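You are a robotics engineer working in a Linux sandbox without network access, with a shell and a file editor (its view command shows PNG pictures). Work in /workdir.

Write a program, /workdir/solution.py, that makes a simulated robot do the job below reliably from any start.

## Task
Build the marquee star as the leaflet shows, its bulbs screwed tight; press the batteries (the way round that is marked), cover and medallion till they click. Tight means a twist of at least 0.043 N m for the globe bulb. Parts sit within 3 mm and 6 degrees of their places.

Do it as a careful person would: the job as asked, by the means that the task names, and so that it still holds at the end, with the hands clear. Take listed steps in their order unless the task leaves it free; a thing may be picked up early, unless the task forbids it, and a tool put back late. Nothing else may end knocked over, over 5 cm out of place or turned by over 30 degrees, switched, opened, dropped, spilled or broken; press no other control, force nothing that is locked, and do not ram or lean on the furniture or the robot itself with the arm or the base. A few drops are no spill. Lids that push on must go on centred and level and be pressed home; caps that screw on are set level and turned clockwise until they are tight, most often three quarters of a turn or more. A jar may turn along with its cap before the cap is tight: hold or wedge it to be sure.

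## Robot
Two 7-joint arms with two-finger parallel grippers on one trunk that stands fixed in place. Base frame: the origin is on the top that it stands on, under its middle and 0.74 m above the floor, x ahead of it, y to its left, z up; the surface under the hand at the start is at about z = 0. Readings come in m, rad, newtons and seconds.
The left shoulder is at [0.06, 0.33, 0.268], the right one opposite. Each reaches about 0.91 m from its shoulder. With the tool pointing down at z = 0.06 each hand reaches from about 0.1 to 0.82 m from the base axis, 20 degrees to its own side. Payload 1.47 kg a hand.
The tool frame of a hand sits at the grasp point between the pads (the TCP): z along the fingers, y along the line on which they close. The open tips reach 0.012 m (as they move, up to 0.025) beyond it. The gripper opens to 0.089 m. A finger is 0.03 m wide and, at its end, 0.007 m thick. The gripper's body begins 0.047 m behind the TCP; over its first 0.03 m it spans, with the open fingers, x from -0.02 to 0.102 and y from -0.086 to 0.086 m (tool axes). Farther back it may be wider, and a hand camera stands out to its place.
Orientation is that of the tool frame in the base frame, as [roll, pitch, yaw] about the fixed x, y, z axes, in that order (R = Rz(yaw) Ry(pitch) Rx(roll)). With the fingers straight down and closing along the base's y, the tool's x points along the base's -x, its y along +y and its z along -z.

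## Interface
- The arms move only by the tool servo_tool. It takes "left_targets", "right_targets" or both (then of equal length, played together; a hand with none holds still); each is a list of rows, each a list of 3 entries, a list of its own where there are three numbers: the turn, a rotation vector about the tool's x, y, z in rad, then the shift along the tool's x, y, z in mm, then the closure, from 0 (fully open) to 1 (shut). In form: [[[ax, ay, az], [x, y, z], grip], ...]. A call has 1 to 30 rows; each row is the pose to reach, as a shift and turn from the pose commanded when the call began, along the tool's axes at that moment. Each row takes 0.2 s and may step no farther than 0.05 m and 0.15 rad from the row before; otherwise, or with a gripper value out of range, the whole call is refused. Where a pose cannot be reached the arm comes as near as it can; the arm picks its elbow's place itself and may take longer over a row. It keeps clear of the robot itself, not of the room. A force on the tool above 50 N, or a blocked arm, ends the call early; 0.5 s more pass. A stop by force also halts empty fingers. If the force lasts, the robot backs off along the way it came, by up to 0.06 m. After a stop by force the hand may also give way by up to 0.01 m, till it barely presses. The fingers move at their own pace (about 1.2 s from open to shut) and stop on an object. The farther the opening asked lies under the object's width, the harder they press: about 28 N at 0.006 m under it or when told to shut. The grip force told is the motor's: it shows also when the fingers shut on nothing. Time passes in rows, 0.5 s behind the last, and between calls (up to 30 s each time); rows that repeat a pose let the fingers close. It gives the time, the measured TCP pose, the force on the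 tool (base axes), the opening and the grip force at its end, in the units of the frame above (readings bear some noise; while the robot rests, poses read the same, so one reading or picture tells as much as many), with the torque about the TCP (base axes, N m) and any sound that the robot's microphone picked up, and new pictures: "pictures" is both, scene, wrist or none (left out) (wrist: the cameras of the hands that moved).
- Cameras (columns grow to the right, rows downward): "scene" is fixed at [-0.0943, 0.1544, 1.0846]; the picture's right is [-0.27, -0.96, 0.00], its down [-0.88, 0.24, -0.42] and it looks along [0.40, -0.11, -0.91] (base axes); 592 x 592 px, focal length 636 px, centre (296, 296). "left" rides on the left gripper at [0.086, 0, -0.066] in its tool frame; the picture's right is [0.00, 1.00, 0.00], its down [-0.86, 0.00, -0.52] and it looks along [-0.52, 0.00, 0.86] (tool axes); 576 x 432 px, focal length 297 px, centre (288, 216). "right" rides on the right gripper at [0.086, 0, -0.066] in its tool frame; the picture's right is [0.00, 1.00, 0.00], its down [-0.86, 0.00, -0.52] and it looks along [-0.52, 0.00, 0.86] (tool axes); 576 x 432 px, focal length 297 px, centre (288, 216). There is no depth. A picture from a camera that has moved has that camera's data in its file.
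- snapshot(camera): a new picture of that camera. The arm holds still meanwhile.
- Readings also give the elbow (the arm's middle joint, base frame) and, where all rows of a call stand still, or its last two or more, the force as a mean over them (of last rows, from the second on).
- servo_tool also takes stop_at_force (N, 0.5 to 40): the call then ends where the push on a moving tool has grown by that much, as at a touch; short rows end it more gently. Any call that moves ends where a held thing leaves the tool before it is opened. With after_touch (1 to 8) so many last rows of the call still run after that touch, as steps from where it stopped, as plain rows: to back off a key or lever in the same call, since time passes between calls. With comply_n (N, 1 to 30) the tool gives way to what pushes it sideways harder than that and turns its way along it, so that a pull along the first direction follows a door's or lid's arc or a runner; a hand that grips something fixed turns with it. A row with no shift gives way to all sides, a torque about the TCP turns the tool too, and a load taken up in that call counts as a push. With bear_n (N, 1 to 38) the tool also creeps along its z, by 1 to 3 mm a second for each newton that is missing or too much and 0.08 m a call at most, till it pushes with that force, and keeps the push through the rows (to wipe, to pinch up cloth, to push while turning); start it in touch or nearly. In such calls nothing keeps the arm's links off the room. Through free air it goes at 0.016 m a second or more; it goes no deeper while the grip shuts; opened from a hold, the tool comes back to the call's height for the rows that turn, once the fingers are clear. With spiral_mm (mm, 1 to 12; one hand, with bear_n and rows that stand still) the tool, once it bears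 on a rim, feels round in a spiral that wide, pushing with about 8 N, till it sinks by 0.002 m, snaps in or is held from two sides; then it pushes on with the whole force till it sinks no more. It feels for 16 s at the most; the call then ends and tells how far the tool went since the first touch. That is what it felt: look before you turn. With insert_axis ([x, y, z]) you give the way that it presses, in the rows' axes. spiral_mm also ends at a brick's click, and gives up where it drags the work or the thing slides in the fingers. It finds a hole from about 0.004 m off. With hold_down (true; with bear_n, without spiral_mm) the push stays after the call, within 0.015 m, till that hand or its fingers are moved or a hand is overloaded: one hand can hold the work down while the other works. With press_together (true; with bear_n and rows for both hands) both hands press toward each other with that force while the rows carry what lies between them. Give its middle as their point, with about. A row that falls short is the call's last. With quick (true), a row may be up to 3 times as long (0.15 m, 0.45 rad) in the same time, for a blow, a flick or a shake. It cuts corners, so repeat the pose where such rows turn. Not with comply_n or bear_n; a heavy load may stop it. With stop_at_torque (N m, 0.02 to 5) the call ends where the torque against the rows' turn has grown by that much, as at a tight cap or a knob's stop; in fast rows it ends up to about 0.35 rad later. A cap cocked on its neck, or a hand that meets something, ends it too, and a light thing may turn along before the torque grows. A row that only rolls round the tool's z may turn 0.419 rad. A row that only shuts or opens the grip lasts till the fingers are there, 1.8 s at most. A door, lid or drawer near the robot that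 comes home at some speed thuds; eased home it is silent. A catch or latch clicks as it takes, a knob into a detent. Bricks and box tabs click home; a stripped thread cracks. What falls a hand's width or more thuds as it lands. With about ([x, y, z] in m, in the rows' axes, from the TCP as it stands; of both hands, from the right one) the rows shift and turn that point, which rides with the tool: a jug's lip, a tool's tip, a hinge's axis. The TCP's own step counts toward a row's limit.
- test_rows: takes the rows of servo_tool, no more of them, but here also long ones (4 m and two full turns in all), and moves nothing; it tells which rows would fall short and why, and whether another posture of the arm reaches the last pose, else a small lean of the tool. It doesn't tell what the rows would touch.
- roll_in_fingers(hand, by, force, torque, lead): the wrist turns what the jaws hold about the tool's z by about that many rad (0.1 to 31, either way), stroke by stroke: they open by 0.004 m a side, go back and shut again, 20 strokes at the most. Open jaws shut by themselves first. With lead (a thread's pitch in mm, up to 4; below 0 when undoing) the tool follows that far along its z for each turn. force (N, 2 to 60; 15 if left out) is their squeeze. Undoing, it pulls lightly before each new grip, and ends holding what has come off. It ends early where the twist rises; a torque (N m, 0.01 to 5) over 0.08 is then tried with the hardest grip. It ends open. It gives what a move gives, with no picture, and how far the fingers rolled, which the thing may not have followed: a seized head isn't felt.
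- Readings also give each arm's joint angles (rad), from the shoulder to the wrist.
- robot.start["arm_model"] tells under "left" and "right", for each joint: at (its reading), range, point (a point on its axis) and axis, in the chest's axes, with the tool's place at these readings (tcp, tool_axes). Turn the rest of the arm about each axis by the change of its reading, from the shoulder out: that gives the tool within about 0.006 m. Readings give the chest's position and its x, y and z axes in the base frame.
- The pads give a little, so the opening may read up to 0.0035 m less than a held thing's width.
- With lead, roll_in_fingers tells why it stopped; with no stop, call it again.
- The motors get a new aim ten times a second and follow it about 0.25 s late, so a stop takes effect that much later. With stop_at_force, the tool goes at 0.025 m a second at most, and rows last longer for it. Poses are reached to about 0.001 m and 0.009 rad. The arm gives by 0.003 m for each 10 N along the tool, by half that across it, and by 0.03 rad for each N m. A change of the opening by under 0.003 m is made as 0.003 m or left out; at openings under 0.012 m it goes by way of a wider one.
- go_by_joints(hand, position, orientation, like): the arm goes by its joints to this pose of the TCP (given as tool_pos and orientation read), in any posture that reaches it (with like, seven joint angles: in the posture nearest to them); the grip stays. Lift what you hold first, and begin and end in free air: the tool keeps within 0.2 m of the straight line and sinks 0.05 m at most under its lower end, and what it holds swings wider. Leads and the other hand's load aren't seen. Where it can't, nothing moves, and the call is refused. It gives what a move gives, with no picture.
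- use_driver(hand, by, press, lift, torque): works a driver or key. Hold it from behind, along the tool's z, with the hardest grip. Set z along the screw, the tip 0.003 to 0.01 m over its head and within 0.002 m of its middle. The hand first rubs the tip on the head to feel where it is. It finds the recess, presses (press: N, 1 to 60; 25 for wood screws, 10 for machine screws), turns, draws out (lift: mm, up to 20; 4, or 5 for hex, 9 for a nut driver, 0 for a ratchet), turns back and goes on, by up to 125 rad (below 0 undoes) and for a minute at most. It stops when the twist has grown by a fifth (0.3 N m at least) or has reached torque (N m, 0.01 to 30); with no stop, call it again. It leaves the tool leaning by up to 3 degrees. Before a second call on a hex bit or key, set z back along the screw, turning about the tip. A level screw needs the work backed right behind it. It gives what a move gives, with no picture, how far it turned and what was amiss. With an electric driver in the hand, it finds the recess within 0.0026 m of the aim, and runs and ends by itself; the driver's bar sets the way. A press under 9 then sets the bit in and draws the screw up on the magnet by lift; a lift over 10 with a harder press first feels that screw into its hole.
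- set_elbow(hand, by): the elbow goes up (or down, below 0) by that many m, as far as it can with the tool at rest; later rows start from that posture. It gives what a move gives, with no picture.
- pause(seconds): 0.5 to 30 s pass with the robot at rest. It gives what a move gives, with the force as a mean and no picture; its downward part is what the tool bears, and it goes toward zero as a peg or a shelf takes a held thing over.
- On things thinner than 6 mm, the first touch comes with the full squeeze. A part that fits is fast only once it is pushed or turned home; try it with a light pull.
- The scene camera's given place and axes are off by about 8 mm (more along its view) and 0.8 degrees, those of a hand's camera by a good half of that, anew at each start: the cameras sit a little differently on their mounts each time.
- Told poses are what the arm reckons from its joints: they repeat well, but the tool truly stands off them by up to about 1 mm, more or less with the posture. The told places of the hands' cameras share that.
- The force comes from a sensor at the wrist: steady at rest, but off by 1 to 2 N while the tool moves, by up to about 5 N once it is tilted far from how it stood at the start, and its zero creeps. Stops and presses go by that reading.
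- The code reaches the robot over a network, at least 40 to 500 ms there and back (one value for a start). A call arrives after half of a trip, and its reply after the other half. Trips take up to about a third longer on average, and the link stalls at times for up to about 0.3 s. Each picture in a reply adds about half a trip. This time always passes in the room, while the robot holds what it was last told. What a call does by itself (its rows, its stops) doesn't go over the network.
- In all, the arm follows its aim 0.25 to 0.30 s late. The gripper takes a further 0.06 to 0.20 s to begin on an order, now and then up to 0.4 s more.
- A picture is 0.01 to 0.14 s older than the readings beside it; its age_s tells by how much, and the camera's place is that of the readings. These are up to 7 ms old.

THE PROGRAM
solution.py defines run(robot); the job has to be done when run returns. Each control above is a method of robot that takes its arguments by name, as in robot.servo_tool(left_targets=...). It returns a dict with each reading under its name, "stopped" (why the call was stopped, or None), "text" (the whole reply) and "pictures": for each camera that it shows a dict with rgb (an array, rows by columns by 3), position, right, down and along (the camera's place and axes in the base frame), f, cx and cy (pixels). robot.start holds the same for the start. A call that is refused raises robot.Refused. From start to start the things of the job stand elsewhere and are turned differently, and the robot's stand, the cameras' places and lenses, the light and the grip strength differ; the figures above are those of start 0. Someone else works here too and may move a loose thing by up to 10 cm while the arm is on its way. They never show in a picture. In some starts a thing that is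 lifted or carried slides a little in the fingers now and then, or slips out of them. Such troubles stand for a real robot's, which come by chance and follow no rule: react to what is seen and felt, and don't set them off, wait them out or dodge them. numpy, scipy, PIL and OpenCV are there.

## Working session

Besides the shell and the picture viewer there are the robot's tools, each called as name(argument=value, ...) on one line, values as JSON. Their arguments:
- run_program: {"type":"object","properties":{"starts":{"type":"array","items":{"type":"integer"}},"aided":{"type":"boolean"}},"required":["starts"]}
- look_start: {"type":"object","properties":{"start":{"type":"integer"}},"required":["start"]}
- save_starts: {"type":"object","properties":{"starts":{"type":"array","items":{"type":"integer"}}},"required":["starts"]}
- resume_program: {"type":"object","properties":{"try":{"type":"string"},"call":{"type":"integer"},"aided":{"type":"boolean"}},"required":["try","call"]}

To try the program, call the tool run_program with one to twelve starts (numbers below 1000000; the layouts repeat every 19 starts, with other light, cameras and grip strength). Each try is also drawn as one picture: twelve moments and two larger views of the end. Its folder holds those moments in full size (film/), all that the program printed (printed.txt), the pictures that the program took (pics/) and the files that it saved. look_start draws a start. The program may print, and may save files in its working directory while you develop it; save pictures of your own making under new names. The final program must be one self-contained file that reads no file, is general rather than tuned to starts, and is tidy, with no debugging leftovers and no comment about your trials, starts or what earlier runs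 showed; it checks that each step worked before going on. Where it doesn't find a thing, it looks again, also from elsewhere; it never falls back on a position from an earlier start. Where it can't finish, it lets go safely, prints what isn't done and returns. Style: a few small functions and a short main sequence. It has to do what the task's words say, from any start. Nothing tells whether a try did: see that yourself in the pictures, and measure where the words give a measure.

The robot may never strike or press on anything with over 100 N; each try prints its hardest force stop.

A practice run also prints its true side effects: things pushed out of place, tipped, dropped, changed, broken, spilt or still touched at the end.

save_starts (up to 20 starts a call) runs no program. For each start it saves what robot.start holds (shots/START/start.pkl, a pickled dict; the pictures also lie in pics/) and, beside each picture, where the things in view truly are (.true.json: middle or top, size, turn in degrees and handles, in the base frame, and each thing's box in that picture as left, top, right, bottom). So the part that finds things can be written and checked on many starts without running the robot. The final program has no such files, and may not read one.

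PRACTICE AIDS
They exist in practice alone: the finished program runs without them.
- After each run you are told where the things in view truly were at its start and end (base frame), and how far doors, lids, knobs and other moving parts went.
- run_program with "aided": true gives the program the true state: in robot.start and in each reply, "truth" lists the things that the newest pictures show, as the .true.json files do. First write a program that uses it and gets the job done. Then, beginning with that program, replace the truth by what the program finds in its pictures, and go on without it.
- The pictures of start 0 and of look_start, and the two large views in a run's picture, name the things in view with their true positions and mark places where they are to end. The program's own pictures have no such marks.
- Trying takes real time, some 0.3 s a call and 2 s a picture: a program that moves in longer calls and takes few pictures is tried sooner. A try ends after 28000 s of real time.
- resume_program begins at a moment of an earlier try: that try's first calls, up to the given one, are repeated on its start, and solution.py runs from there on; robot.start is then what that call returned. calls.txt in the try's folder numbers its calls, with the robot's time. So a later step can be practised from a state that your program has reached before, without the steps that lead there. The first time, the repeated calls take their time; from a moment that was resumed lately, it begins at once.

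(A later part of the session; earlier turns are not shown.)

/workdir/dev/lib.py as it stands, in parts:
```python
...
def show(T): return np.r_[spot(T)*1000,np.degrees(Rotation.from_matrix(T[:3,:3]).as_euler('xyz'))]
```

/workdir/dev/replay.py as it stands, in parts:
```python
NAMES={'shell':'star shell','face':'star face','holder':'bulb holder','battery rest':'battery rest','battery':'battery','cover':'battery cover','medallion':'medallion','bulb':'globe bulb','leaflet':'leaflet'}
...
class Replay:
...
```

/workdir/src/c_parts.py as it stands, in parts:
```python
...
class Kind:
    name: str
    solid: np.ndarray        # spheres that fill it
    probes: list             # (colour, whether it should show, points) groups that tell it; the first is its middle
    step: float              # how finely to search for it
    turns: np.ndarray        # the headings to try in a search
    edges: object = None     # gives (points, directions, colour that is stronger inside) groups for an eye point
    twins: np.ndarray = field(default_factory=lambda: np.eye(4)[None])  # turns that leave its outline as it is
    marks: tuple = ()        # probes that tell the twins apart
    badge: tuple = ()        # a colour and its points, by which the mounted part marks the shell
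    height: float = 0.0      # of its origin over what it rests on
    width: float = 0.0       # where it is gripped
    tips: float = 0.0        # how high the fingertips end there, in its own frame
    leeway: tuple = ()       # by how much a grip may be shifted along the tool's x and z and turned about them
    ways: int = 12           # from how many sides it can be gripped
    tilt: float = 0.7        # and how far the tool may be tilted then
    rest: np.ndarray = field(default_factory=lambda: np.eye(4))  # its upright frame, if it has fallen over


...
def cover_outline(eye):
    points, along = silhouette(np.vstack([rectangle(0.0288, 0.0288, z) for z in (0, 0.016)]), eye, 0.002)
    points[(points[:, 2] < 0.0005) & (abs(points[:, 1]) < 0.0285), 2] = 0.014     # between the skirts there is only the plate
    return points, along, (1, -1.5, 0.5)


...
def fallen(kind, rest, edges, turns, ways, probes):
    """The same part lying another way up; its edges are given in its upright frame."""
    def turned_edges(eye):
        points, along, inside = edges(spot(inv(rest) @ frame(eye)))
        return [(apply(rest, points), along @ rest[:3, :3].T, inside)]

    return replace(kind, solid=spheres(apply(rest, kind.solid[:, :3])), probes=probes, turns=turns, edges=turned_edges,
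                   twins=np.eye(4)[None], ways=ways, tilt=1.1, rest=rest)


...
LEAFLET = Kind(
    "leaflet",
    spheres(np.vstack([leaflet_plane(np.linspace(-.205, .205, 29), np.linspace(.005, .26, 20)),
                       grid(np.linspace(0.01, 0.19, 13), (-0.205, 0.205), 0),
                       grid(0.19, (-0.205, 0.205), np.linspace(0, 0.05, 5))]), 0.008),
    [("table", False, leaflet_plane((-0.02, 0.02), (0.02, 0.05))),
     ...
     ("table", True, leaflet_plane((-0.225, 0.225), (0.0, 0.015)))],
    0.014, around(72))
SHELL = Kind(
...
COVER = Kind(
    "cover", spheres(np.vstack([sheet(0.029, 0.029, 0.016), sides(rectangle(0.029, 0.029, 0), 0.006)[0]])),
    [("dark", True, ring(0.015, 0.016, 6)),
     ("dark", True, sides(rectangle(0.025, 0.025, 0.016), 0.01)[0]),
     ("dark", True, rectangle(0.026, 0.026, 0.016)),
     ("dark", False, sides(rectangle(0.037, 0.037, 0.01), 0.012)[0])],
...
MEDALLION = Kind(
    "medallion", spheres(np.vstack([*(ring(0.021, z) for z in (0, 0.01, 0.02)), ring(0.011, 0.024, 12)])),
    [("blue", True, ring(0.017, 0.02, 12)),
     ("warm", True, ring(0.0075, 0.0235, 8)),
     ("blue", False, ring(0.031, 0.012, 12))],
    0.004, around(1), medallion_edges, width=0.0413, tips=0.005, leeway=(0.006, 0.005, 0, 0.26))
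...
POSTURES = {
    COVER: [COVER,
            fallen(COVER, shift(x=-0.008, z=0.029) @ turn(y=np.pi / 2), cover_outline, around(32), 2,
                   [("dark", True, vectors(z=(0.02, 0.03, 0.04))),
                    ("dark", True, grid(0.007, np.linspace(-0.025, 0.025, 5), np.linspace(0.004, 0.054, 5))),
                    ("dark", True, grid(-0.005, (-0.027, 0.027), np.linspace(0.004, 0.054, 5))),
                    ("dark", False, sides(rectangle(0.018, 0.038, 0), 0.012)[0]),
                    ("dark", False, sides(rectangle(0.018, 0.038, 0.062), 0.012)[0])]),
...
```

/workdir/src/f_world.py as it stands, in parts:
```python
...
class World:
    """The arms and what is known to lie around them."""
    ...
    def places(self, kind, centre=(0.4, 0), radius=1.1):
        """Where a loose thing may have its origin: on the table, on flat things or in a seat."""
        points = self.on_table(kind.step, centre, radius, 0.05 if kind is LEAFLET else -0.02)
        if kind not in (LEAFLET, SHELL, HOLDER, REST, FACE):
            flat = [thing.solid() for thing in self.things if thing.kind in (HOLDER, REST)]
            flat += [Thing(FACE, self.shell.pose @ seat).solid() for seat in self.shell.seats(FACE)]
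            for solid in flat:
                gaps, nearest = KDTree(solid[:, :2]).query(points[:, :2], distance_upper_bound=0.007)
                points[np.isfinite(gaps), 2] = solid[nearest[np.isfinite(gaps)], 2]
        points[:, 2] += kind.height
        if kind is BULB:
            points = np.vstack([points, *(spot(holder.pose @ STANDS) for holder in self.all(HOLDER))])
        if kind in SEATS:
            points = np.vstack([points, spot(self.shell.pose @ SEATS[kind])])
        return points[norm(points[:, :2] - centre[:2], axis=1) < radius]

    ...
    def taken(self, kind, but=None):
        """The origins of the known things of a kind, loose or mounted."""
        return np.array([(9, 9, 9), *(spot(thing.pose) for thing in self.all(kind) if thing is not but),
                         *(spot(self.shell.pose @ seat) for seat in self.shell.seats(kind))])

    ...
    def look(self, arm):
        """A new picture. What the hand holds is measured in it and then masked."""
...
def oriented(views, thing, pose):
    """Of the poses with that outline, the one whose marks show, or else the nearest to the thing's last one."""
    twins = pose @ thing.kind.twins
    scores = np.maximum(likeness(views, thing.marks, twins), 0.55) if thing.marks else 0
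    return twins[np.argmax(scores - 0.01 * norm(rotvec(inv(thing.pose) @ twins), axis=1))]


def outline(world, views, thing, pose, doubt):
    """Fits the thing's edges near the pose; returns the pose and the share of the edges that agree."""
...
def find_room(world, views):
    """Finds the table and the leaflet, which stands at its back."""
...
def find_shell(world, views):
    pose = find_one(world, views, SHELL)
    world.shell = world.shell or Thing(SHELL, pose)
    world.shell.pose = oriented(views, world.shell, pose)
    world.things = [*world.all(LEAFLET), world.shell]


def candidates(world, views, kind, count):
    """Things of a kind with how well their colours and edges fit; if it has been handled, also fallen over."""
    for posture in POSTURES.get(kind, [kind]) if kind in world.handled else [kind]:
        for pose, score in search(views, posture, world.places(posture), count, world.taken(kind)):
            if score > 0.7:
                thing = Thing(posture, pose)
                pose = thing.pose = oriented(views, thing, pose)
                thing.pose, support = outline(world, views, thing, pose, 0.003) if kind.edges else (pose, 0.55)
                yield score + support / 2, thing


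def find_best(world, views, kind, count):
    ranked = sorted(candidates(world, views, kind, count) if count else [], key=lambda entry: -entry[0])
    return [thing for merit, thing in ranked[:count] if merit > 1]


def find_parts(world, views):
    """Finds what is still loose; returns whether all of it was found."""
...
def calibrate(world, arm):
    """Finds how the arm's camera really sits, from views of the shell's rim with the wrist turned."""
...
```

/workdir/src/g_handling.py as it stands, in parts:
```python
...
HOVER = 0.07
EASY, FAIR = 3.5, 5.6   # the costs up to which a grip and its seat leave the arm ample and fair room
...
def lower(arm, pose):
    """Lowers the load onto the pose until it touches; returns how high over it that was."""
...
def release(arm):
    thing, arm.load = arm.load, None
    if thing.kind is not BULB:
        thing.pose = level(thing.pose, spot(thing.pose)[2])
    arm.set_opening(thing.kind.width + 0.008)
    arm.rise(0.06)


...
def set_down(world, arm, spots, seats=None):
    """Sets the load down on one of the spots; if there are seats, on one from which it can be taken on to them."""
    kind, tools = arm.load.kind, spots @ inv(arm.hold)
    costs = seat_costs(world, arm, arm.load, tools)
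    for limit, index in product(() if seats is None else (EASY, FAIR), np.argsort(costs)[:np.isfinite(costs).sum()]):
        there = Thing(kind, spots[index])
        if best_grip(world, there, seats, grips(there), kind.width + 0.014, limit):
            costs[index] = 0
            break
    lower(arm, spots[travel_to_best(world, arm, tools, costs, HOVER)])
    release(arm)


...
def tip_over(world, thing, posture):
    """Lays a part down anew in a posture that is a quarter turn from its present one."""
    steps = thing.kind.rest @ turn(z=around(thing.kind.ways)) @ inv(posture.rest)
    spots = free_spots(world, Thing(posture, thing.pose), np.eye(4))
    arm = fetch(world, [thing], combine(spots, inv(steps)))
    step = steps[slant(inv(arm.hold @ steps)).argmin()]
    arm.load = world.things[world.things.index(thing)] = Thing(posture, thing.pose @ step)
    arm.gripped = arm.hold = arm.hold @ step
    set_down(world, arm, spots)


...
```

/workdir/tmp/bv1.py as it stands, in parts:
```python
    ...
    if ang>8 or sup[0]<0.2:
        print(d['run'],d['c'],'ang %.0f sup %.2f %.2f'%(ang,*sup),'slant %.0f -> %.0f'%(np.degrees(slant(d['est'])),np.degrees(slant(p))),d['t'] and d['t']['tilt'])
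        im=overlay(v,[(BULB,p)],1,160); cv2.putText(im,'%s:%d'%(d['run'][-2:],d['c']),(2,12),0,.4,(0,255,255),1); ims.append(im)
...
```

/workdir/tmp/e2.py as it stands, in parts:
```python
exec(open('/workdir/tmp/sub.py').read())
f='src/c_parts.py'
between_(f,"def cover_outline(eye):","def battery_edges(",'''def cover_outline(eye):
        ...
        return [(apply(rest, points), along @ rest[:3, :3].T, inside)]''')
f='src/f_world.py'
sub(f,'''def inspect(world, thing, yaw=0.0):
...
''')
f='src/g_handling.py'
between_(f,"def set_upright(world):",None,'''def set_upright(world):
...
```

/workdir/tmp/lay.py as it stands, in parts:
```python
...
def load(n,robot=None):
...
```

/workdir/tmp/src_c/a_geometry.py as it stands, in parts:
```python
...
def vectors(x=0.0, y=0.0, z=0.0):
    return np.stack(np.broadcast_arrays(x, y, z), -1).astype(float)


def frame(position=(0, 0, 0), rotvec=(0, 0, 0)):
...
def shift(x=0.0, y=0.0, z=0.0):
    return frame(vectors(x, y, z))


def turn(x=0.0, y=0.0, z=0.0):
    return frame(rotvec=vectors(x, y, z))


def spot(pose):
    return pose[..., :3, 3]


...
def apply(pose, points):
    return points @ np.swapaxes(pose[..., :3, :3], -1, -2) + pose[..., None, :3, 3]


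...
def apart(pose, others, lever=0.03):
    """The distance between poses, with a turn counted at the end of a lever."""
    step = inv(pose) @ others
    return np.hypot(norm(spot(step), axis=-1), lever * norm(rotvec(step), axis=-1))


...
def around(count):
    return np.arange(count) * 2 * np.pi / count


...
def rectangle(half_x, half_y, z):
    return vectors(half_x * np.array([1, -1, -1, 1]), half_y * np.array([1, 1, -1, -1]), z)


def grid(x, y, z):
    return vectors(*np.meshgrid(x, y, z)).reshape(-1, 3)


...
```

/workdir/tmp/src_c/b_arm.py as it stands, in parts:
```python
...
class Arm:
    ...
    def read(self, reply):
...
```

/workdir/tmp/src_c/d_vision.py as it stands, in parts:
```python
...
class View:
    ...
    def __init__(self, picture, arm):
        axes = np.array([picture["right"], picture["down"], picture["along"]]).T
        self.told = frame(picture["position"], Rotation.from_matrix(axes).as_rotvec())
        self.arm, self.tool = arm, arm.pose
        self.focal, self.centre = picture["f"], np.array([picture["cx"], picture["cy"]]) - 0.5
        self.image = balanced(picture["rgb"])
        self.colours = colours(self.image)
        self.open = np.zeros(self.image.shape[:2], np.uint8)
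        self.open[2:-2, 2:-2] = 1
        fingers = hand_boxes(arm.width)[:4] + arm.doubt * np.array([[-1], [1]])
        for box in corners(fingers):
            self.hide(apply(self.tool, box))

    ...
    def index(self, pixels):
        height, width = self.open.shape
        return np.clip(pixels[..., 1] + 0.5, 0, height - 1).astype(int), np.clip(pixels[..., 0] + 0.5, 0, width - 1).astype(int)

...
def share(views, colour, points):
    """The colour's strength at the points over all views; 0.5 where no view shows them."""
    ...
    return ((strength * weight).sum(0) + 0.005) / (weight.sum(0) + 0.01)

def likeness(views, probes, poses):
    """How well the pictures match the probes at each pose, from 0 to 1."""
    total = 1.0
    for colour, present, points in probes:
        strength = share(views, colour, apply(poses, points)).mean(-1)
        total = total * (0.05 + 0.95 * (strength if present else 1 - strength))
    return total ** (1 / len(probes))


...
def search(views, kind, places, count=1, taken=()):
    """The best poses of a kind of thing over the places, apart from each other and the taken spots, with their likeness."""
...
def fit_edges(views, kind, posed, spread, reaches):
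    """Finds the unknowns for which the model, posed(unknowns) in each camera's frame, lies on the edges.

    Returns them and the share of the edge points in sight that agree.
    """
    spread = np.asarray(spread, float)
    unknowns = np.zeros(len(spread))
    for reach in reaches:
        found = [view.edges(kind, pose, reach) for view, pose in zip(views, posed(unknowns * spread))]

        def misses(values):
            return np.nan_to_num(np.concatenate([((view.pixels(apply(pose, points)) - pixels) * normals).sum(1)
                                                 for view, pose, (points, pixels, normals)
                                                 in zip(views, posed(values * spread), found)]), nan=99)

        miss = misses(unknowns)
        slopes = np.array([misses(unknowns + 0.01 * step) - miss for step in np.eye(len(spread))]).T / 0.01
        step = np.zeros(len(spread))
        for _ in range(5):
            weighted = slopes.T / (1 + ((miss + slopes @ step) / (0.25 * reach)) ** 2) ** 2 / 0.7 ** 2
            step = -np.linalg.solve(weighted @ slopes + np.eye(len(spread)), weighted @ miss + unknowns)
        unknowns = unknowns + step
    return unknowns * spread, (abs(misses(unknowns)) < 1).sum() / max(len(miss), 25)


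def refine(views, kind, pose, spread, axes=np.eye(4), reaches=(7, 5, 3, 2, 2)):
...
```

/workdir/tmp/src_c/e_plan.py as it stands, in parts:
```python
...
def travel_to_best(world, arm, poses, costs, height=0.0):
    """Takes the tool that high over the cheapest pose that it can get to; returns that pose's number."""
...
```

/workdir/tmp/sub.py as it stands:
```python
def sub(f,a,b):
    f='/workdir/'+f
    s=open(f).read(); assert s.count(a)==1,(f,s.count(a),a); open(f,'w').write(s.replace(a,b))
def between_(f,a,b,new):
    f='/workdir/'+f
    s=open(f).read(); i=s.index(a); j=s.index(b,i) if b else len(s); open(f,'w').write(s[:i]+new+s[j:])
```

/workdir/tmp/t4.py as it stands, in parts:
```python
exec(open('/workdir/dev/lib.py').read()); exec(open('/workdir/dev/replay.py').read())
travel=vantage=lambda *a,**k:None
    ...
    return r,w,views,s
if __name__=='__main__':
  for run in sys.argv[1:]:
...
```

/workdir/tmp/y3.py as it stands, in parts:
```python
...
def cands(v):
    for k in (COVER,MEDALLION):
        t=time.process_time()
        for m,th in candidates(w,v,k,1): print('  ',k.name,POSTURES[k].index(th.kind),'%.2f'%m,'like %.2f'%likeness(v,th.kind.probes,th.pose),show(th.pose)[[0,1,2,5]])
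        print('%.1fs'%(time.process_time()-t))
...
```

View /workdir/tmp/m.png

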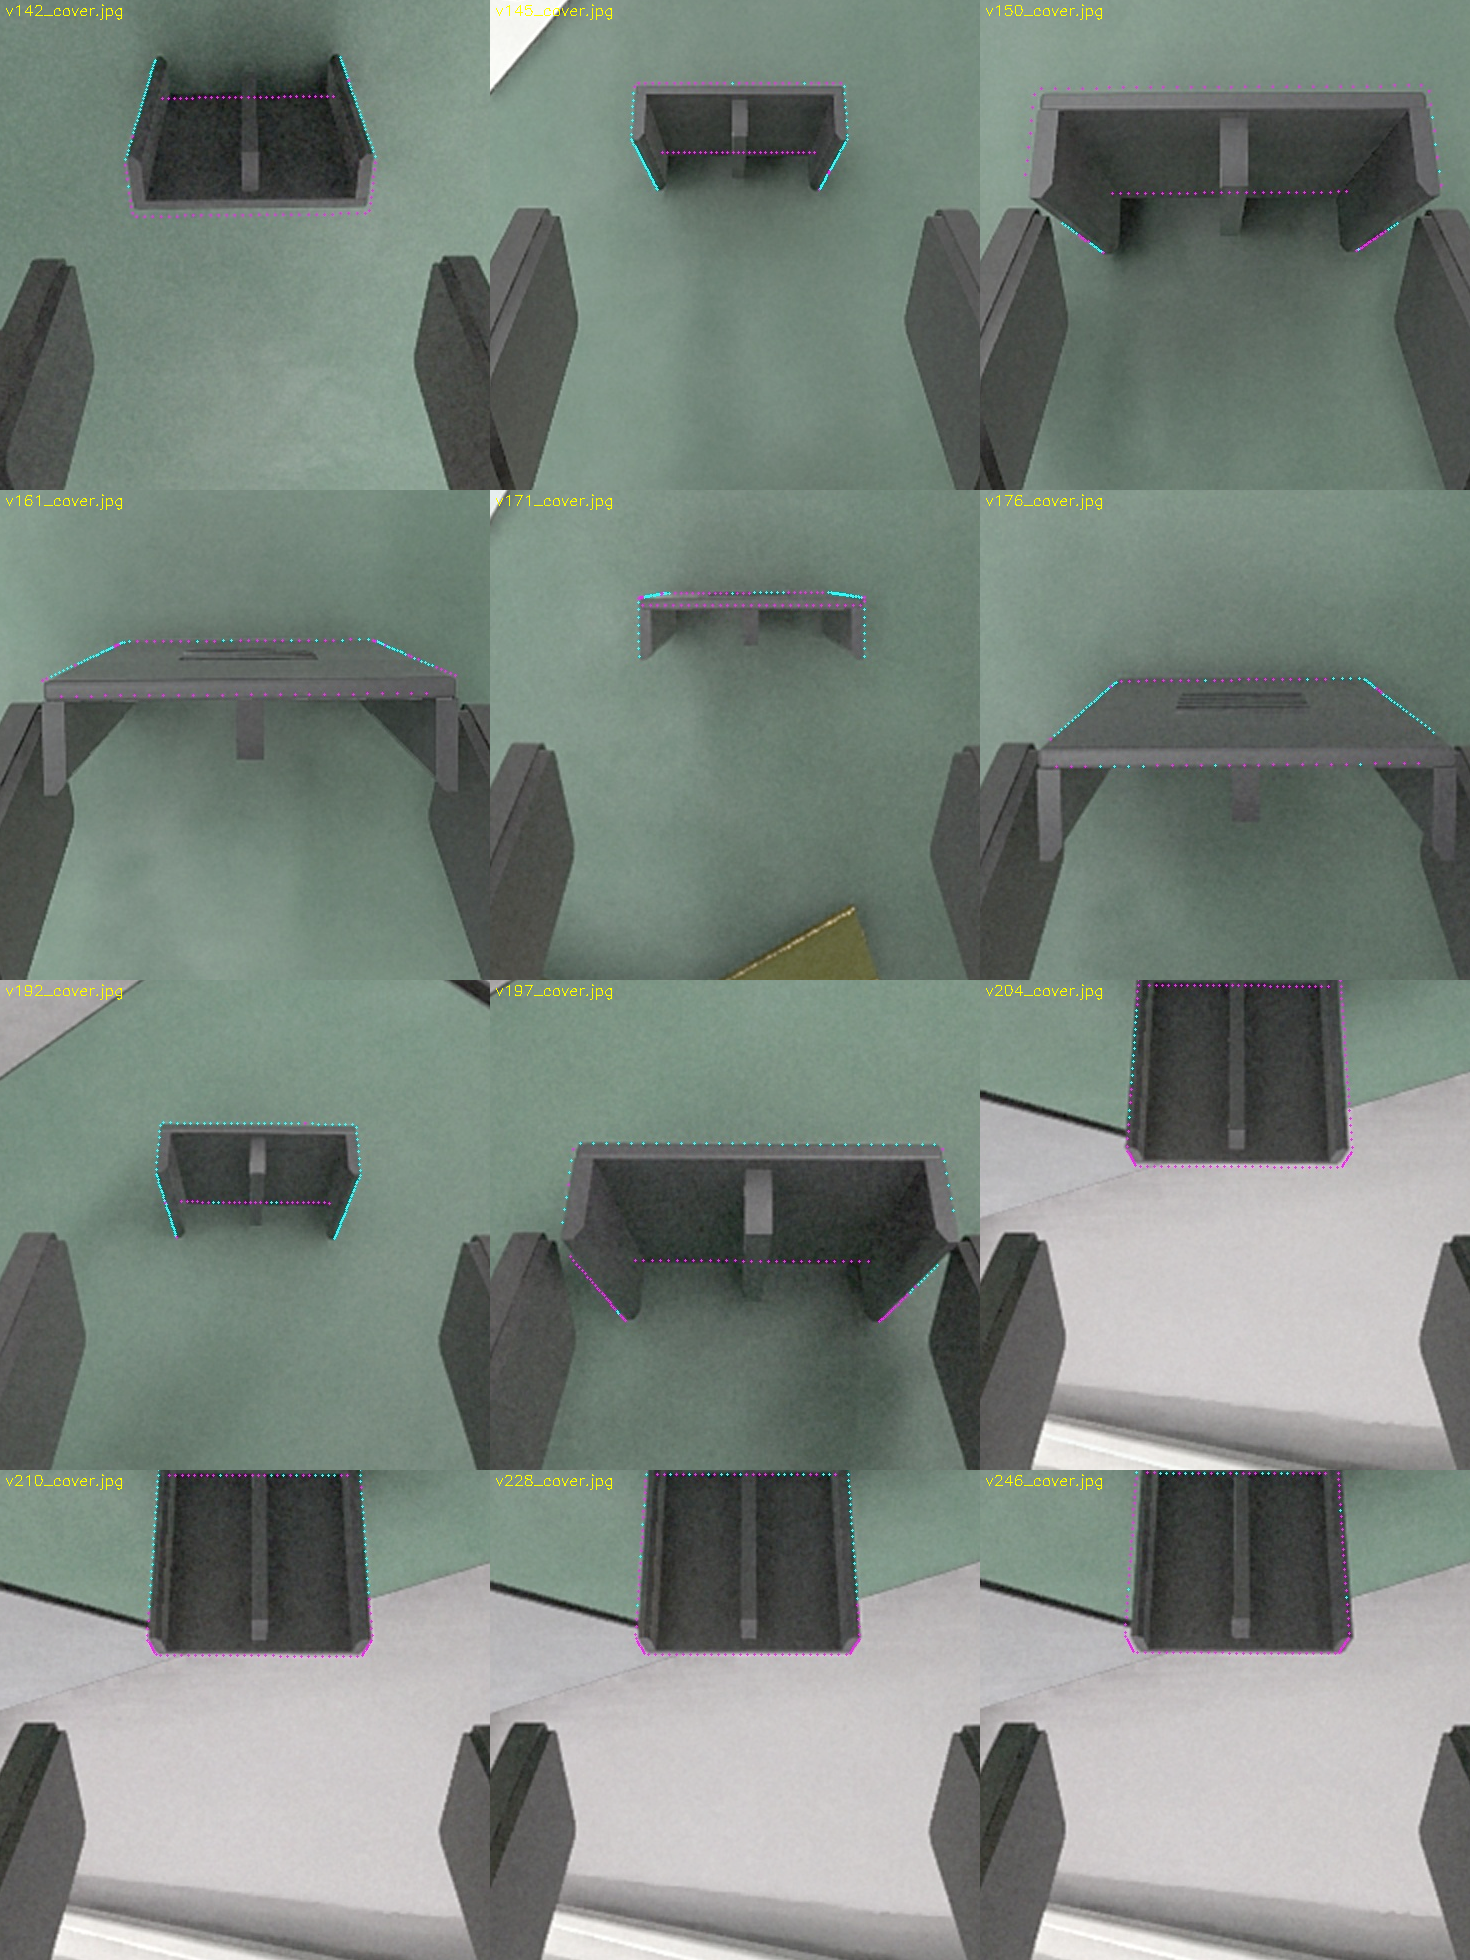

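```bash
cd /workdir && cat > tmp/e3.py <<'E'
exec(open('/workdir/tmp/sub.py').read())
f='src/c_parts.py'
sub(f,'''    twins: np.ndarray = field''','''    tolerance: float = 1.0   # by how many pixels an edge may be off
    twins: np.ndarray = field''')
s=open('/workdir/'+f).read()
s=s.replace('''    tolerance: float = 1.0   # by how many pixels an edge may be off
''','').replace('''    rest: np.ndarray = field(default''','''    tolerance: float = 1.0   # by how many pixels its edges may be off
    rest: np.ndarray = field(default''')
open('/workdir/'+f,'w').write(s)
sub(f,"ways=ways, tilt=1.1, rest=rest)","ways=ways, tilt=1.1, tolerance=2, rest=rest)")
sub(f,"shift(x=-0.008, z=0.029) @","shift(x=-0.008, z=0.0286) @")
sub(f,"rectangle(0.0288, 0.0288, z) for z in (0, 0.016)]), eye, 0.002)","rectangle(0.0286, 0.0287, z) for z in (0, 0.016)]), eye, 0.002)")
sub('src/d_vision.py',"(abs(misses(unknowns)) < 1).sum()","(abs(misses(unknowns)) < kind.tolerance).sum()")
f='src/g_handling.py'
sub(f,"else (EASY, FAIR), np.argsort","else (EASY, FAIR, np.inf), np.argsort")
sub(f,'''    lower(arm, spots[travel_to_best(world, arm, tools, costs, HOVER)])
    release(arm)
''','''    place = spots[travel_to_best(world, arm, tools, costs, HOVER)]
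    lower(arm, place)
    arm.load.pose = place
    release(arm)
''')
sub(f,"    set_down(world, arm, spots)\n","    set_down(world, arm, spots, spots @ inv(posture.rest))\n")
E
python tmp/e3.py; cat tmp/t4.py | head -30; export OMP_NUM_THREADS=1 OPENBLAS_NUM_THREADS=1; cat > tmp/y5.py <<'E'
exec(open('/workdir/dev/lib.py').read()); exec(open('/workdir/dev/replay.py').read())
travel=vantage=lambda *a,**k:None
def load_run(run):
    r=Replay(run); w=World(r); r.world=w
    def nxt(): return w.look(w.arms[r.shots[r.k][1]=='right'])
    far=lambda: abs(r.shots[r.k][2]['pictures'][r.shots[r.k][1]]['position'][2]-0.5)<0.02
    v=[]
    while far(): v.append(nxt())
    find_room(w,v); find_shell(w,v)
    for a in reversed(w.arms): calibrate(w,a)
    find_parts(w,v); w.things=[t for t in w.things if t.kind not in POSTURES]
    groups=[(True,v,[r.shots[i][2].get('truth',[]) for i in range(len(v))])]
    while r.k<len(r.shots):
        f=far(); T=r.shots[r.k][2].get('truth',[]); x=nxt()
        if f!=groups[-1][0] or len(groups)==1: groups.append((f,[],[]))
        groups[-1][1].append(x); groups[-1][2].append(T)
    return w,groups
if __name__=='__main__' and len(sys.argv)>1:
  for run in sys.argv[1:]:
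    w,groups=load_run(run); w.handled={COVER,MEDALLION}
    for f,v,T in groups:
        if not f: continue
        print(run,len(v))
        for k in (COVER,MEDALLION):
            t=[x for tt in T for x in tt if x['name']==NAMES[k.name]]
            print('  true',k.name,t and (np.round(t[0]['centre'],3)*1000,t[0]['yaw'],t[0]['tilt']),'in',len(t))
            for m,th in sorted(candidates(w,v,k,1),key=lambda e:-e[0])[:3]: print('     ',POSTURES[k].index(th.kind),'%.2f'%m,'like %.2f'%likeness(v,th.kind.probes,th.pose),show(th.pose)[[0,1,2,5]])
            if t and t[0]['centre'][2]>0.025 and k is COVER:
                K=POSTURES[k][1]; P=frame((*t[0]['centre'][:2],0))@turn(z=np.radians(t[0]['yaw']))
                print('      at truth',[round(float(share(v,c,apply(P,p)).mean()),2) for c,_,p in K.probes],'%.2f'%likeness(v,K.probes,P),'sup %.2f'%refine(v,K,P,(.003,.003,.0007,.003,.003,.1))[1])
E
python tmp/y5.py runs/028_start0 runs/028_start5
```

```text
exec(open('/workdir/dev/lib.py').read()); exec(open('/workdir/dev/replay.py').read())
travel=vantage=lambda *a,**k:None
_fe=fit_edges; last=[0]
def fit_edges(*a,**k):
    r=_fe(*a,**k); last[0]=r[1]; return r
def far_views(r,w):
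    o=[]
    while r.k<len(r.shots) and abs(r.shots[r.k][2]['pictures'][r.shots[r.k][1]]['position'][2]-0.5)<0.02: o.append(w.look(w.arms[r.shots[r.k][1]=='right']))
    return o
def prep(run):
    r=Replay(run); w=World(r); r.world=w
    views=far_views(r,w)
    find_room(w,views); find_shell(w,views); s=run[-7:]+' wall %.0f'%(w.bounds[1,3]*1000)+' leaf '+fmt(err(r.truth,LEAFLET,w.things[0].pose))
    for a in reversed(w.arms):
        try: calibrate(w,a); s+=' cal %.2f '%last[0]+fmt(err(r.truth,SHELL,w.shell.pose))
        except Setback as e: s+=' CALFAIL %.2f'%last[0]
    return r,w,views,s
if __name__=='__main__':
  for run in sys.argv[1:]:
    r,w,views,s=prep(run); t=time.time()
    ok=find_parts(w,views); print(s,ok,'%.0fs'%(time.time()-t))
    print('    ',' '.join(th.kind.name[-7:][:4]+' '+fmt(err(r.truth,th.kind,th.pose)) for th in w.things[2:]))
runs/028_start0 8
  true cover (array([ 249., -186.,    8.]), 22.0, 0) in 8
      0 1.39 like 0.98 [ 248.1 -185.9    0.    21.9]
      2 1.33 like 0.95 [ 248.4 -186.     0.    21.6]
      2 0.99 like 0.69 [620.3 819.2   0.    1.4]
  true medallion (array([ 597., -133.,   13.]), 59.0, 0) in 8
      0 1.39 like 0.90 [ 596.1 -133.     0.     0. ]
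runs/028_start0 8
  true cover (array([120., 504.,  29.]), 90.0, 90) in 8
      2 1.03 like 0.65 [618.8 819.6   0.   -0.4]
      0 0.93 like 0.70 [601.4 795.1   0.  110.2]
      2 0.92 like 0.60 [593.8 819.    0.    0.3]
      at truth [0.76, 0.45, 0.35, 0.24, 0.16] 0.62 sup 0.85
  true medallion (array([ 597., -133.,   13.]), 59.0, 0) in 8
      0 1.33 like 0.92 [ 596.1 -133.2    0.     0. ]
runs/028_start0 8
  true cover (array([120., 504.,  29.]), 90.0, 90) in 8
      0 1.01 like 0.62 [622.5 791.1   0.   89.5]
      2 0.94 like 0.64 [620.  818.7   0.   90.3]
      2 0.90 like 0.59 [570.4 818.6   0.    1.2]
      at truth [0.39, 0.37, 0.34, 0.19, 0.12] 0.54 sup 0.85
  true medallion (array([ 597., -133.,   13.]), 59.0, 0) in 8
      0 1.36 like 0.91 [ 596.2 -133.     0.    -0. ]
runs/028_start0 8
  true cover (array([120., 504.,  29.]), 90.0, 90) in 8
      2 1.00 like 0.72 [624.4 819.6   0.   -0.5]
      0 0.97 like 0.78 [615.5 802.1   0.   90.5]
      0 0.89 like 0.74 [562.4 791.3   0.   90.2]
      at truth [0.82, 0.38, 0.43, 0.19, 0.15] 0.64 sup 0.85
  true medallion (array([ 393., -360.,   21.]), -90.0, 90) in 8
      1 1.39 like 0.90 [ 389.  -360.     0.    -0.5]
      2 1.03 like 0.74 [ 394.9 -361.5    0.    -0.3]
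runs/028_start0 14
  true cover [] in 0
      2 1.01 like 0.68 [621.7 819.    0.   -0.5]
      2 0.94 like 0.58 [580.5 818.5   0.    3.1]
      0 0.92 like 0.75 [613.  795.8   0.  106.1]
  true medallion [] in 0
      2 1.48 like 1.00 [ 539.8 -208.8    0.    -2.1]
runs/028_start5 8
  true cover (array([ 57., 195.,   8.]), -103.0, 0) in 8
      0 1.34 like 0.97 [ 58.6 198.5   0.   76.8]
      2 1.27 like 0.93 [ 53.3 197.9   0.  166.1]
      1 0.97 like 0.76 [ 56.1 197.6   0.  -24.9]
  true medallion (array([87., -9., 13.]), -12.0, 0) in 8
      0 1.32 like 0.92 [87.3 -7.4  0.  -0. ]
      2 1.07 like 0.48 [88.3 -8.8  0.   0.9]
      1 0.98 like 0.54 [  95.7   -1.3    0.  -151.1]
runs/028_start5 8
  true cover (array([330., 451.,  29.]), 90.0, 90) in 8
      2 0.93 like 0.65 [604.7 866.5   0.   -0.2]
      0 0.90 like 0.77 [599.9 837.2   0.   89.2]
      1 0.87 like 0.69 [577.9 833.5   0.   88.9]
      at truth [0.86, 0.64, 0.19, 0.19, 0.12] 0.62 sup 0.83
  true medallion (array([87., -9., 13.]), -12.0, 0) in 8
      0 1.33 like 0.93 [87.3 -7.9  0.  -0. ]
      2 1.02 like 0.60 [89.2 -9.3  0.  -0.1]
      1 0.97 like 0.53 [  94.9   -1.6    0.  -143.7]
runs/028_start5 14
  true cover (array([ 600., -240.,   29.]), -46.0, 90) in 14
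      0 0.91 like 0.66 [623.4 836.4   0.   89.5]
      0 0.88 like 0.63 [575.5 837.2   0.   89. ]
      2 0.87 like 0.60 [622.9 865.6   0.    0.8]
      at truth [0.76, 0.58, 0.25, 0.16, 0.06] 0.64 sup 0.74
  true medallion (array([87., -9., 13.]), -12.0, 0) in 14
      0 1.29 like 0.92 [87.3 -8.2  0.  -0. ]
      1 0.93 like 0.40 [  89.2   -4.2    0.  -141.8]
runs/028_start5 8
  true cover (array([ 600., -240.,   29.]), -46.0, 90) in 8
      1 1.07 like 0.63 [ 599.5 -240.2    0.   -46.1]
      2 0.91 like 0.65 [607.2 864.8   0.    4.1]
      0 0.90 like 0.70 [601.4 837.1   0.   89.7]
      at truth [0.78, 0.48, 0.28, 0.16, 0.02] 0.64 sup 0.74
  true medallion (array([122.,  89.,  21.]), 90.0, 90) in 8
      1 1.23 like 0.86 [117.8  90.9   0.   -4.2]
      2 1.06 like 0.81 [114.3  91.6   0.   -0.5]
runs/028_start5 14
  true cover (array([ 600., -240.,   29.]), -46.0, 90) in 14
      0 0.93 like 0.66 [628.  836.5   0.   89. ]
      2 0.90 like 0.57 [629.7 865.5   0.  179.5]
      0 0.88 like 0.70 [601.1 837.    0.   89.7]
      at truth [0.72, 0.58, 0.25, 0.18, 0.08] 0.63 sup 0.74
  true medallion (array([122.,  89.,  21.]), 90.0, 90) in 14
      1 1.26 like 0.88 [118.5  90.7   0.   -1.1]
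      2 1.04 like 0.80 [115.   90.8   0.    0.5]
```

```bash
cd /workdir && export OMP_NUM_THREADS=1 OPENBLAS_NUM_THREADS=1; cat > tmp/y6.py <<'E'
A=sys_argv=None
import sys; sys.argv=sys.argv[:1]
exec(open('/workdir/tmp/y5.py').read())
K=POSTURES[COVER][1]
Y=np.linspace(-.022,.022,5)
G={'mid':vectors(z=(0.02,0.03,0.04)),'x2':grid(.002,Y,(.02,.03,.04)),'x4':grid(.004,Y,(.02,.03,.04)),'x6':grid(.006,Y,(.02,.03,.04)),'x4lo':grid(.004,Y,(.01,.02,.03)),
 'top':grid(.007,Y,.055),'sk':grid((-.004,.002),(-.027,.027),(.02,.03,.04)),'skin':grid(0,(-.024,.024),(.02,.03,.04)),'open0':grid(-.006,(-.015,-.01,.01,.015),.057),'foot':grid(.007,Y,.003),'ofoot':grid(-.006,(-.015,-.01,.01,.015),0)}
print(list(G))
np.set_printoptions(precision=2)
for run in ('runs/028_start0','runs/028_start5'):
    w,groups=load_run(run)
    for f,v,T in groups:
        t=[x for tt in T for x in tt if x['name']=='battery cover']
        if t and t[0]['centre'][2]>0.025:
            if not f: v=v[:4]; t=[x for tt in T[:4] for x in tt if x['name']=='battery cover']
            if not t: continue
            P=frame((*t[0]['centre'][:2],0))@turn(z=np.radians(t[0]['yaw']))
            for Q in (P,P@turn(z=np.pi)):
                print('far' if f else 'close',np.array([share(v,'dark',apply(Q,p)).mean() for p in G.values()]),'sup %.2f'%refine(v,K,Q,(.003,.003,.0007,.003,.003,.1))[1])
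E
python tmp/y6.py
```

```text
['mid', 'x2', 'x4', 'x6', 'x4lo', 'top', 'sk', 'skin', 'open0', 'foot', 'ofoot']
far [0.76 0.61 0.59 0.61 0.54 0.2  0.32 0.35 0.67 0.3  0.02] sup 0.85
far [0.76 0.64 0.6  0.51 0.41 0.84 0.41 0.35 0.13 0.02 0.32] sup 0.55
close [0.83 0.65 0.68 0.72 0.68 0.98 0.72 0.76 0.09 0.55 0.57] sup 0.77
close [0.83 0.69 0.64 0.65 0.62 0.19 0.73 0.76 0.87 0.55 0.59] sup 0.56
far [0.39 0.57 0.57 0.61 0.5  0.19 0.33 0.37 0.64 0.14 0.02] sup 0.85
far [0.39 0.4  0.43 0.47 0.26 0.8  0.35 0.37 0.1  0.02 0.1 ] sup 0.53
close [0.5 0.5 0.5 0.5 0.5 0.5 0.5 0.5 0.5 0.5 0.5] sup 0.00
close [0.5 0.5 0.5 0.5 0.5 0.5 0.5 0.5 0.5 0.5 0.5] sup 0.00
far [0.82 0.61 0.63 0.48 0.57 0.14 0.23 0.21 0.55 0.31 0.02] sup 0.85
far [0.82 0.4  0.35 0.41 0.19 0.92 0.24 0.21 0.11 0.02 0.43] sup 0.58
close [0.5 0.5 0.5 0.5 0.5 0.5 0.5 0.5 0.5 0.5 0.5] sup 0.00
close [0.5 0.5 0.5 0.5 0.5 0.5 0.5 0.5 0.5 0.5 0.5] sup 0.00
far [0.86 0.58 0.68 0.68 0.55 0.69 0.4  0.51 0.5  0.14 0.01] sup 0.83
far [0.86 0.41 0.33 0.26 0.2  0.7  0.48 0.51 0.63 0.01 0.01] sup 0.55
close [0.64 0.68 0.76 0.87 0.71 0.97 0.71 0.69 0.28 0.62 0.45] sup 0.77
close [0.64 0.7  0.64 0.48 0.56 0.23 0.78 0.69 1.   0.4  0.42] sup 0.57
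far [0.76 0.51 0.55 0.55 0.47 0.55 0.39 0.39 0.48 0.27 0.  ] sup 0.74
far [0.76 0.39 0.34 0.25 0.19 0.58 0.45 0.39 0.55 0.   0.04] sup 0.50
close [0.5 0.5 0.5 0.5 0.5 0.5 0.5 0.5 0.5 0.5 0.5] sup 0.00
close [0.5 0.5 0.5 0.5 0.5 0.5 0.5 0.5 0.5 0.5 0.5] sup 0.00
far [0.78 0.34 0.36 0.42 0.32 0.22 0.47 0.46 0.01 0.27 0.01] sup 0.74
far [0.78 0.29 0.26 0.16 0.16 0.31 0.57 0.46 0.48 0.01 0.01] sup 0.55
close [0.5 0.5 0.5 0.5 0.5 0.5 0.5 0.5 0.5 0.5 0.5] sup 0.00
close [0.5 0.5 0.5 0.5 0.5 0.5 0.5 0.5 0.5 0.5 0.5] sup 0.00
far [0.72 0.47 0.53 0.54 0.43 0.52 0.37 0.43 0.52 0.36 0.  ] sup 0.74
far [0.72 0.37 0.32 0.27 0.19 0.59 0.47 0.43 0.56 0.   0.03] sup 0.49
```

```bash
cd /workdir && cat > tmp/e4.py <<'E'
exec(open('/workdir/tmp/sub.py').read())
f='src/c_parts.py'
sub(f,'''    tolerance: float = 1.0 ''','''    margin: float = -0.02    # how far inside the table's edge it is looked for
    tolerance: float = 1.0 ''')
sub(f,"ways=ways, tilt=1.1, tolerance=2, rest=rest)","ways=ways, tilt=1.1, margin=0.035, tolerance=2, rest=rest)")
sub(f,"    0.014, around(72))","    0.014, around(72), margin=0.05)")
sub(f,'''                    ("dark", True, grid(0.007, np.linspace(-0.025, 0.025, 5), np.linspace(0.004, 0.054, 5))),
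                    ("dark", True, grid(-0.005, (-0.027, 0.027), np.linspace(0.004, 0.054, 5))),
''','''                    ("dark", True, grid(0.003, np.linspace(-0.024, 0.024, 5), (0.02, 0.03, 0.04))),
''')
f='src/f_world.py'
sub(f,"0.05 if kind is LEAFLET else -0.02)","kind.margin)")
between_(f,"def candidates(","def find_best",'''def candidates(world, views, kind, count):
    """Things of a kind with how well their colours and edges fit; if it has been handled, also fallen over."""
    for posture in POSTURES.get(kind, [kind]) if kind in world.handled else [kind]:
        for pose, score in search(views, posture, world.places(posture), count, world.taken(kind)):
            guesses = [oriented(views, Thing(kind, pose), pose)] if posture is kind else pose @ turn(z=around(4))
            for thing in (Thing(posture, guess) for guess in guesses if score > 0.62):
                thing.pose, support = outline(world, views, thing, thing.pose, 0.003) if kind.edges else (thing.pose, 0.55)
                yield score + support / 2, thing


''')
E
python tmp/e4.py; export OMP_NUM_THREADS=1 OPENBLAS_NUM_THREADS=1; cat > tmp/y7.py <<'E'
import sys; A=sys.argv[1:]; sys.argv=sys.argv[:1]
exec(open('/workdir/tmp/y5.py').read())
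for run in A:
    w,groups=load_run(run); w.handled={COVER,MEDALLION}
    for f,v,T in groups:
        if not f: v=v[:4]; T=T[:4]
        for k in (COVER,MEDALLION):
            t=[x for tt in T for x in tt if x['name']==NAMES[k.name]]
            if not f and (not t or norm(spot(v[0].tool)-t[0]['centre'])>0.15): continue
            t0=time.process_time(); C=sorted(candidates(w,v,k,1),key=lambda e:-e[0]); 
            D=[]
            for m,th in C:
                if not any(o.kind is th.kind and apart(o.pose,th.pose)<0.005 for _,o in D): D.append((m,th))
            print('far  ' if f else 'close',k.name[:5],t and (np.round(t[0]['centre'],3)*1000,t[0]['yaw'],t[0]['tilt']),'|',' | '.join('%d %.2f %s'%(POSTURES[k].index(th.kind),m,show(th.pose)[[0,1,5]].round()) for m,th in D[:3]),'%.0fs'%(time.process_time()-t0))
E
python tmp/y7.py runs/028_start0 > tmp/o0.txt & python tmp/y7.py runs/028_start5 > tmp/o5.txt; wait; cat tmp/o0.txt tmp/o5.txt
```

```text
far   cover (array([ 249., -186.,    8.]), 22.0, 0) | 0 1.39 [ 248. -186.   22.] | 2 1.33 [ 248. -186.   22.] | 2 1.33 [ 248. -186. -158.] 9s
far   medal (array([ 597., -133.,   13.]), 59.0, 0) | 0 1.39 [ 596. -133.    0.] | 2 1.09 [ 596. -133.   -0.] | 2 1.09 [ 596. -133.   90.] 8s
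close cover (array([ 249., -186.,    8.]), 22.0, 0) | 0 1.46 [ 249. -186.   22.] | 2 1.20 [ 249. -186.   22.] | 2 1.20 [ 249. -186.  112.] 4s
far   cover (array([120., 504.,  29.]), 90.0, 90) | 1 1.26 [118. 503.  89.] | 1 1.14 [107. 513. -90.] | 1 1.01 [139. 484.   6.] 8s
far   medal (array([ 597., -133.,   13.]), 59.0, 0) | 0 1.33 [ 596. -133.    0.] | 2 1.09 [ 596. -134.   -1.] | 2 1.09 [ 596. -134.   89.] 8s
close cover (array([120., 504.,  29.]), 90.0, 90) | 1 1.23 [120. 504.  91.] | 1 1.13 [120. 504. -89.] | 1 0.91 [113. 504.  22.] 3s
far   cover (array([120., 504.,  29.]), 90.0, 90) | 1 1.21 [118. 503.  88.] | 1 1.01 [112. 508. -91.] | 0 1.01 [622. 791.  90.] 8s
far   medal (array([ 597., -133.,   13.]), 59.0, 0) | 0 1.36 [ 596. -133.   -0.] | 2 1.16 [ 595. -133.   -0.] | 2 1.16 [ 595. -133.   90.] 6s
close medal (array([ 597., -133.,   13.]), 59.0, 0) | 0 1.46 [ 597. -133.   -0.] | 2 1.02 [ 597. -133.   -0.] | 2 1.02 [ 597. -133.   90.] 3s
far   cover (array([120., 504.,  29.]), 90.0, 90) | 1 1.24 [118. 504.  87.] | 1 1.14 [106. 516. -90.] | 1 1.04 [110. 516. -76.] 6s
far   medal (array([ 393., -360.,   21.]), -90.0, 90) | 1 1.39 [ 389. -360.   -1.] | 1 1.39 [ 388. -360.  179.] | 1 1.09 [ 396. -363.  -90.] 5s
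close medal (array([ 393., -360.,   21.]), -90.0, 90) | 1 1.36 [ 390. -360.   -0.] | 1 1.36 [ 389. -360.  180.] | 1 0.98 [ 389. -362.  -91.] 3s
far   cover [] | 1 1.25 [118. 504.  89.] | 1 1.12 [103. 517. -89.] | 1 1.03 [  94.  523. -166.] 12s
far   medal [] | 2 1.48 [ 540. -209.   -2.] | 2 1.48 [ 540. -209.   88.] | 2 1.48 [ 540. -209.  178.] 11sbash: 14034 Killed                     python tmp/y7.py runs/028_start5 > tmp/o5.txt
```

```bash
cd /workdir && cat > tmp/e5.py <<'E'
exec(open('/workdir/tmp/sub.py').read())
f='src/f_world.py'
between_(f,"def candidates(","def find_best",'''def candidates(world, views, kind, count):
    """Things of a kind with how well their colours and edges fit; if it has been handled, also fallen over."""
    for posture in POSTURES.get(kind, [kind]) if kind in world.handled else [kind]:
        for pose, _ in search(views, posture, world.places(posture), count, world.taken(kind)):
            for guess in [oriented(views, Thing(kind, pose), pose)] if posture is kind else pose @ turn(z=around(4)):
                thing, score = Thing(posture, guess), likeness(views, posture.probes, guess)
                if score > 0.62:
                    thing.pose, support = outline(world, views, thing, guess, 0.003) if kind.edges else (guess, 0.55)
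                    yield score + support / 2, thing


''')
E
python tmp/e5.py; export OMP_NUM_THREADS=1 OPENBLAS_NUM_THREADS=1; python tmp/y7.py runs/028_start0 | cut -c1-150;  python tmp/y7.py runs/028_start5 | cut -c1-150
```

```text
far   cover (array([ 249., -186.,    8.]), 22.0, 0) | 0 1.39 [ 248. -186.   22.] | 2 1.33 [ 248. -186.   22.] | 2 1.33 [ 248. -186. -158.] 8s
far   medal (array([ 597., -133.,   13.]), 59.0, 0) | 0 1.39 [ 596. -133.    0.] | 2 1.09 [ 596. -133.  -90.] | 2 1.09 [ 596. -133.   -0.] 7s
close cover (array([ 249., -186.,    8.]), 22.0, 0) | 0 1.46 [ 249. -186.   22.] | 2 1.20 [ 249. -186.   22.] | 2 1.20 [ 249. -186. -158.] 4s
far   cover (array([120., 504.,  29.]), 90.0, 90) | 1 1.26 [118. 503.  89.] | 1 1.06 [107. 513. -90.] | 1 0.95 [139. 484.   6.] 6s
far   medal (array([ 597., -133.,   13.]), 59.0, 0) | 0 1.33 [ 596. -133.    0.] | 2 1.09 [ 596. -134.   -1.] | 2 1.09 [ 596. -134.   89.] 6s
close cover (array([120., 504.,  29.]), 90.0, 90) | 1 1.23 [120. 504.  91.] | 1 1.06 [120. 504. -89.] | 1 0.82 [150. 504.  88.] 2s
far   cover (array([120., 504.,  29.]), 90.0, 90) | 1 1.21 [118. 503.  88.] | 0 1.01 [622. 791.  90.] | 1 0.94 [112. 508. -91.] 7s
far   medal (array([ 597., -133.,   13.]), 59.0, 0) | 0 1.36 [ 596. -133.   -0.] | 2 1.16 [ 595. -133.   -0.] | 2 1.16 [ 595. -133.   90.] 5s
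close medal (array([ 597., -133.,   13.]), 59.0, 0) | 0 1.46 [ 597. -133.   -0.] | 2 1.02 [ 597. -133.   -0.] | 2 1.02 [ 597. -133.   90.] 3s
far   cover (array([120., 504.,  29.]), 90.0, 90) | 1 1.19 [118. 504.  88.] | 1 1.14 [106. 516. -90.] | 0 0.97 [616. 802.  91.] 6s
far   medal (array([ 393., -360.,   21.]), -90.0, 90) | 1 1.39 [ 389. -360.   -1.] | 2 1.03 [ 395. -361.   -0.] | 2 1.03 [ 395. -361.   90.] 5s
close medal (array([ 393., -360.,   21.]), -90.0, 90) | 1 1.36 [ 390. -360.   -0.] | 2 0.96 [ 391. -360.   90.] | 2 0.96 [ 391. -360. -180.] 2s
far   cover [] | 1 1.20 [118. 504.  89.] | 1 1.12 [103. 517. -89.] | 1 0.94 [261. 118. -58.] 11s
far   medal [] | 2 1.48 [ 540. -209.   -2.] | 2 1.48 [ 540. -209.   88.] | 2 1.48 [ 540. -209.  178.] 8s
far   cover (array([ 57., 195.,   8.]), -103.0, 0) | 0 1.34 [ 59. 199.  77.] | 2 1.27 [  56.  198. -102.] | 2 1.27 [ 56. 198.  78.] 8s
far   medal (array([87., -9., 13.]), -12.0, 0) | 0 1.32 [87. -7. -0.] | 2 1.07 [88. -9.  1.] | 2 1.07 [88. -9. 91.] 6s
close cover (array([ 57., 195.,   8.]), -103.0, 0) | 0 1.38 [ 58. 196.  77.] | 2 1.07 [ 60. 207.  77.] | 2 1.07 [  60.  207. -103.] 5s
far   cover (array([330., 451.,  29.]), 90.0, 90) | 1 1.27 [332. 451.  89.] | 1 1.08 [330. 456. -70.] | 1 0.93 [ 53. -24. 138.] 7s
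far   medal (array([87., -9., 13.]), -12.0, 0) | 0 1.33 [87. -8. -0.] | 2 1.02 [89. -9. -0.] | 2 1.02 [89. -9. 90.] 5s
close cover (array([330., 451.,  29.]), 90.0, 90) | 1 1.24 [330. 451.  89.] | 1 1.11 [330. 451. -91.] | 0 0.93 [363. 158.  49.] 3s
far   cover (array([ 600., -240.,   29.]), -46.0, 90) | 1 1.20 [ 600. -240.  -47.] | 1 1.05 [ 611. -248.  135.] | 0 0.91 [623. 836.  89.] 12s
far   medal (array([87., -9., 13.]), -12.0, 0) | 0 1.29 [87. -8. -0.] | 2 1.05 [86. -8. -1.] | 2 1.05 [86. -8. 89.] 9s
close medal (array([87., -9., 13.]), -12.0, 0) | 0 1.36 [87. -9. -0.] | 2 1.07 [87. -9.  0.] | 2 1.07 [87. -9. 90.] 3s
far   cover (array([ 600., -240.,   29.]), -46.0, 90) | 1 1.23 [ 599. -240.  -46.] | 1 1.09 [ 600. -241.  140.] | 1 0.91 [ 49. -25. 152.] 7s
far   medal (array([122.,  89.,  21.]), 90.0, 90) | 1 1.23 [118.  91.  -4.] | 2 1.06 [114.  92. 179.] | 2 1.06 [114.  92.  -1.] 5s
close medal (array([122.,  89.,  21.]), 90.0, 90) | 1 1.31 [120.  90.  -0.] | 2 0.93 [119.  90.   0.] | 2 0.93 [119.  90. -90.] 2s
far   cover (array([ 600., -240.,   29.]), -46.0, 90) | 1 1.17 [ 600. -240.  -47.] | 1 1.07 [ 610. -250.  134.] | 1 0.93 [  48.   22. -150.] 11s
far   medal (array([122.,  89.,  21.]), 90.0, 90) | 1 1.26 [118.  91.  -1.] | 2 1.04 [115.  91.   1.] | 2 1.04 [115.  91.  91.] 8s
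```

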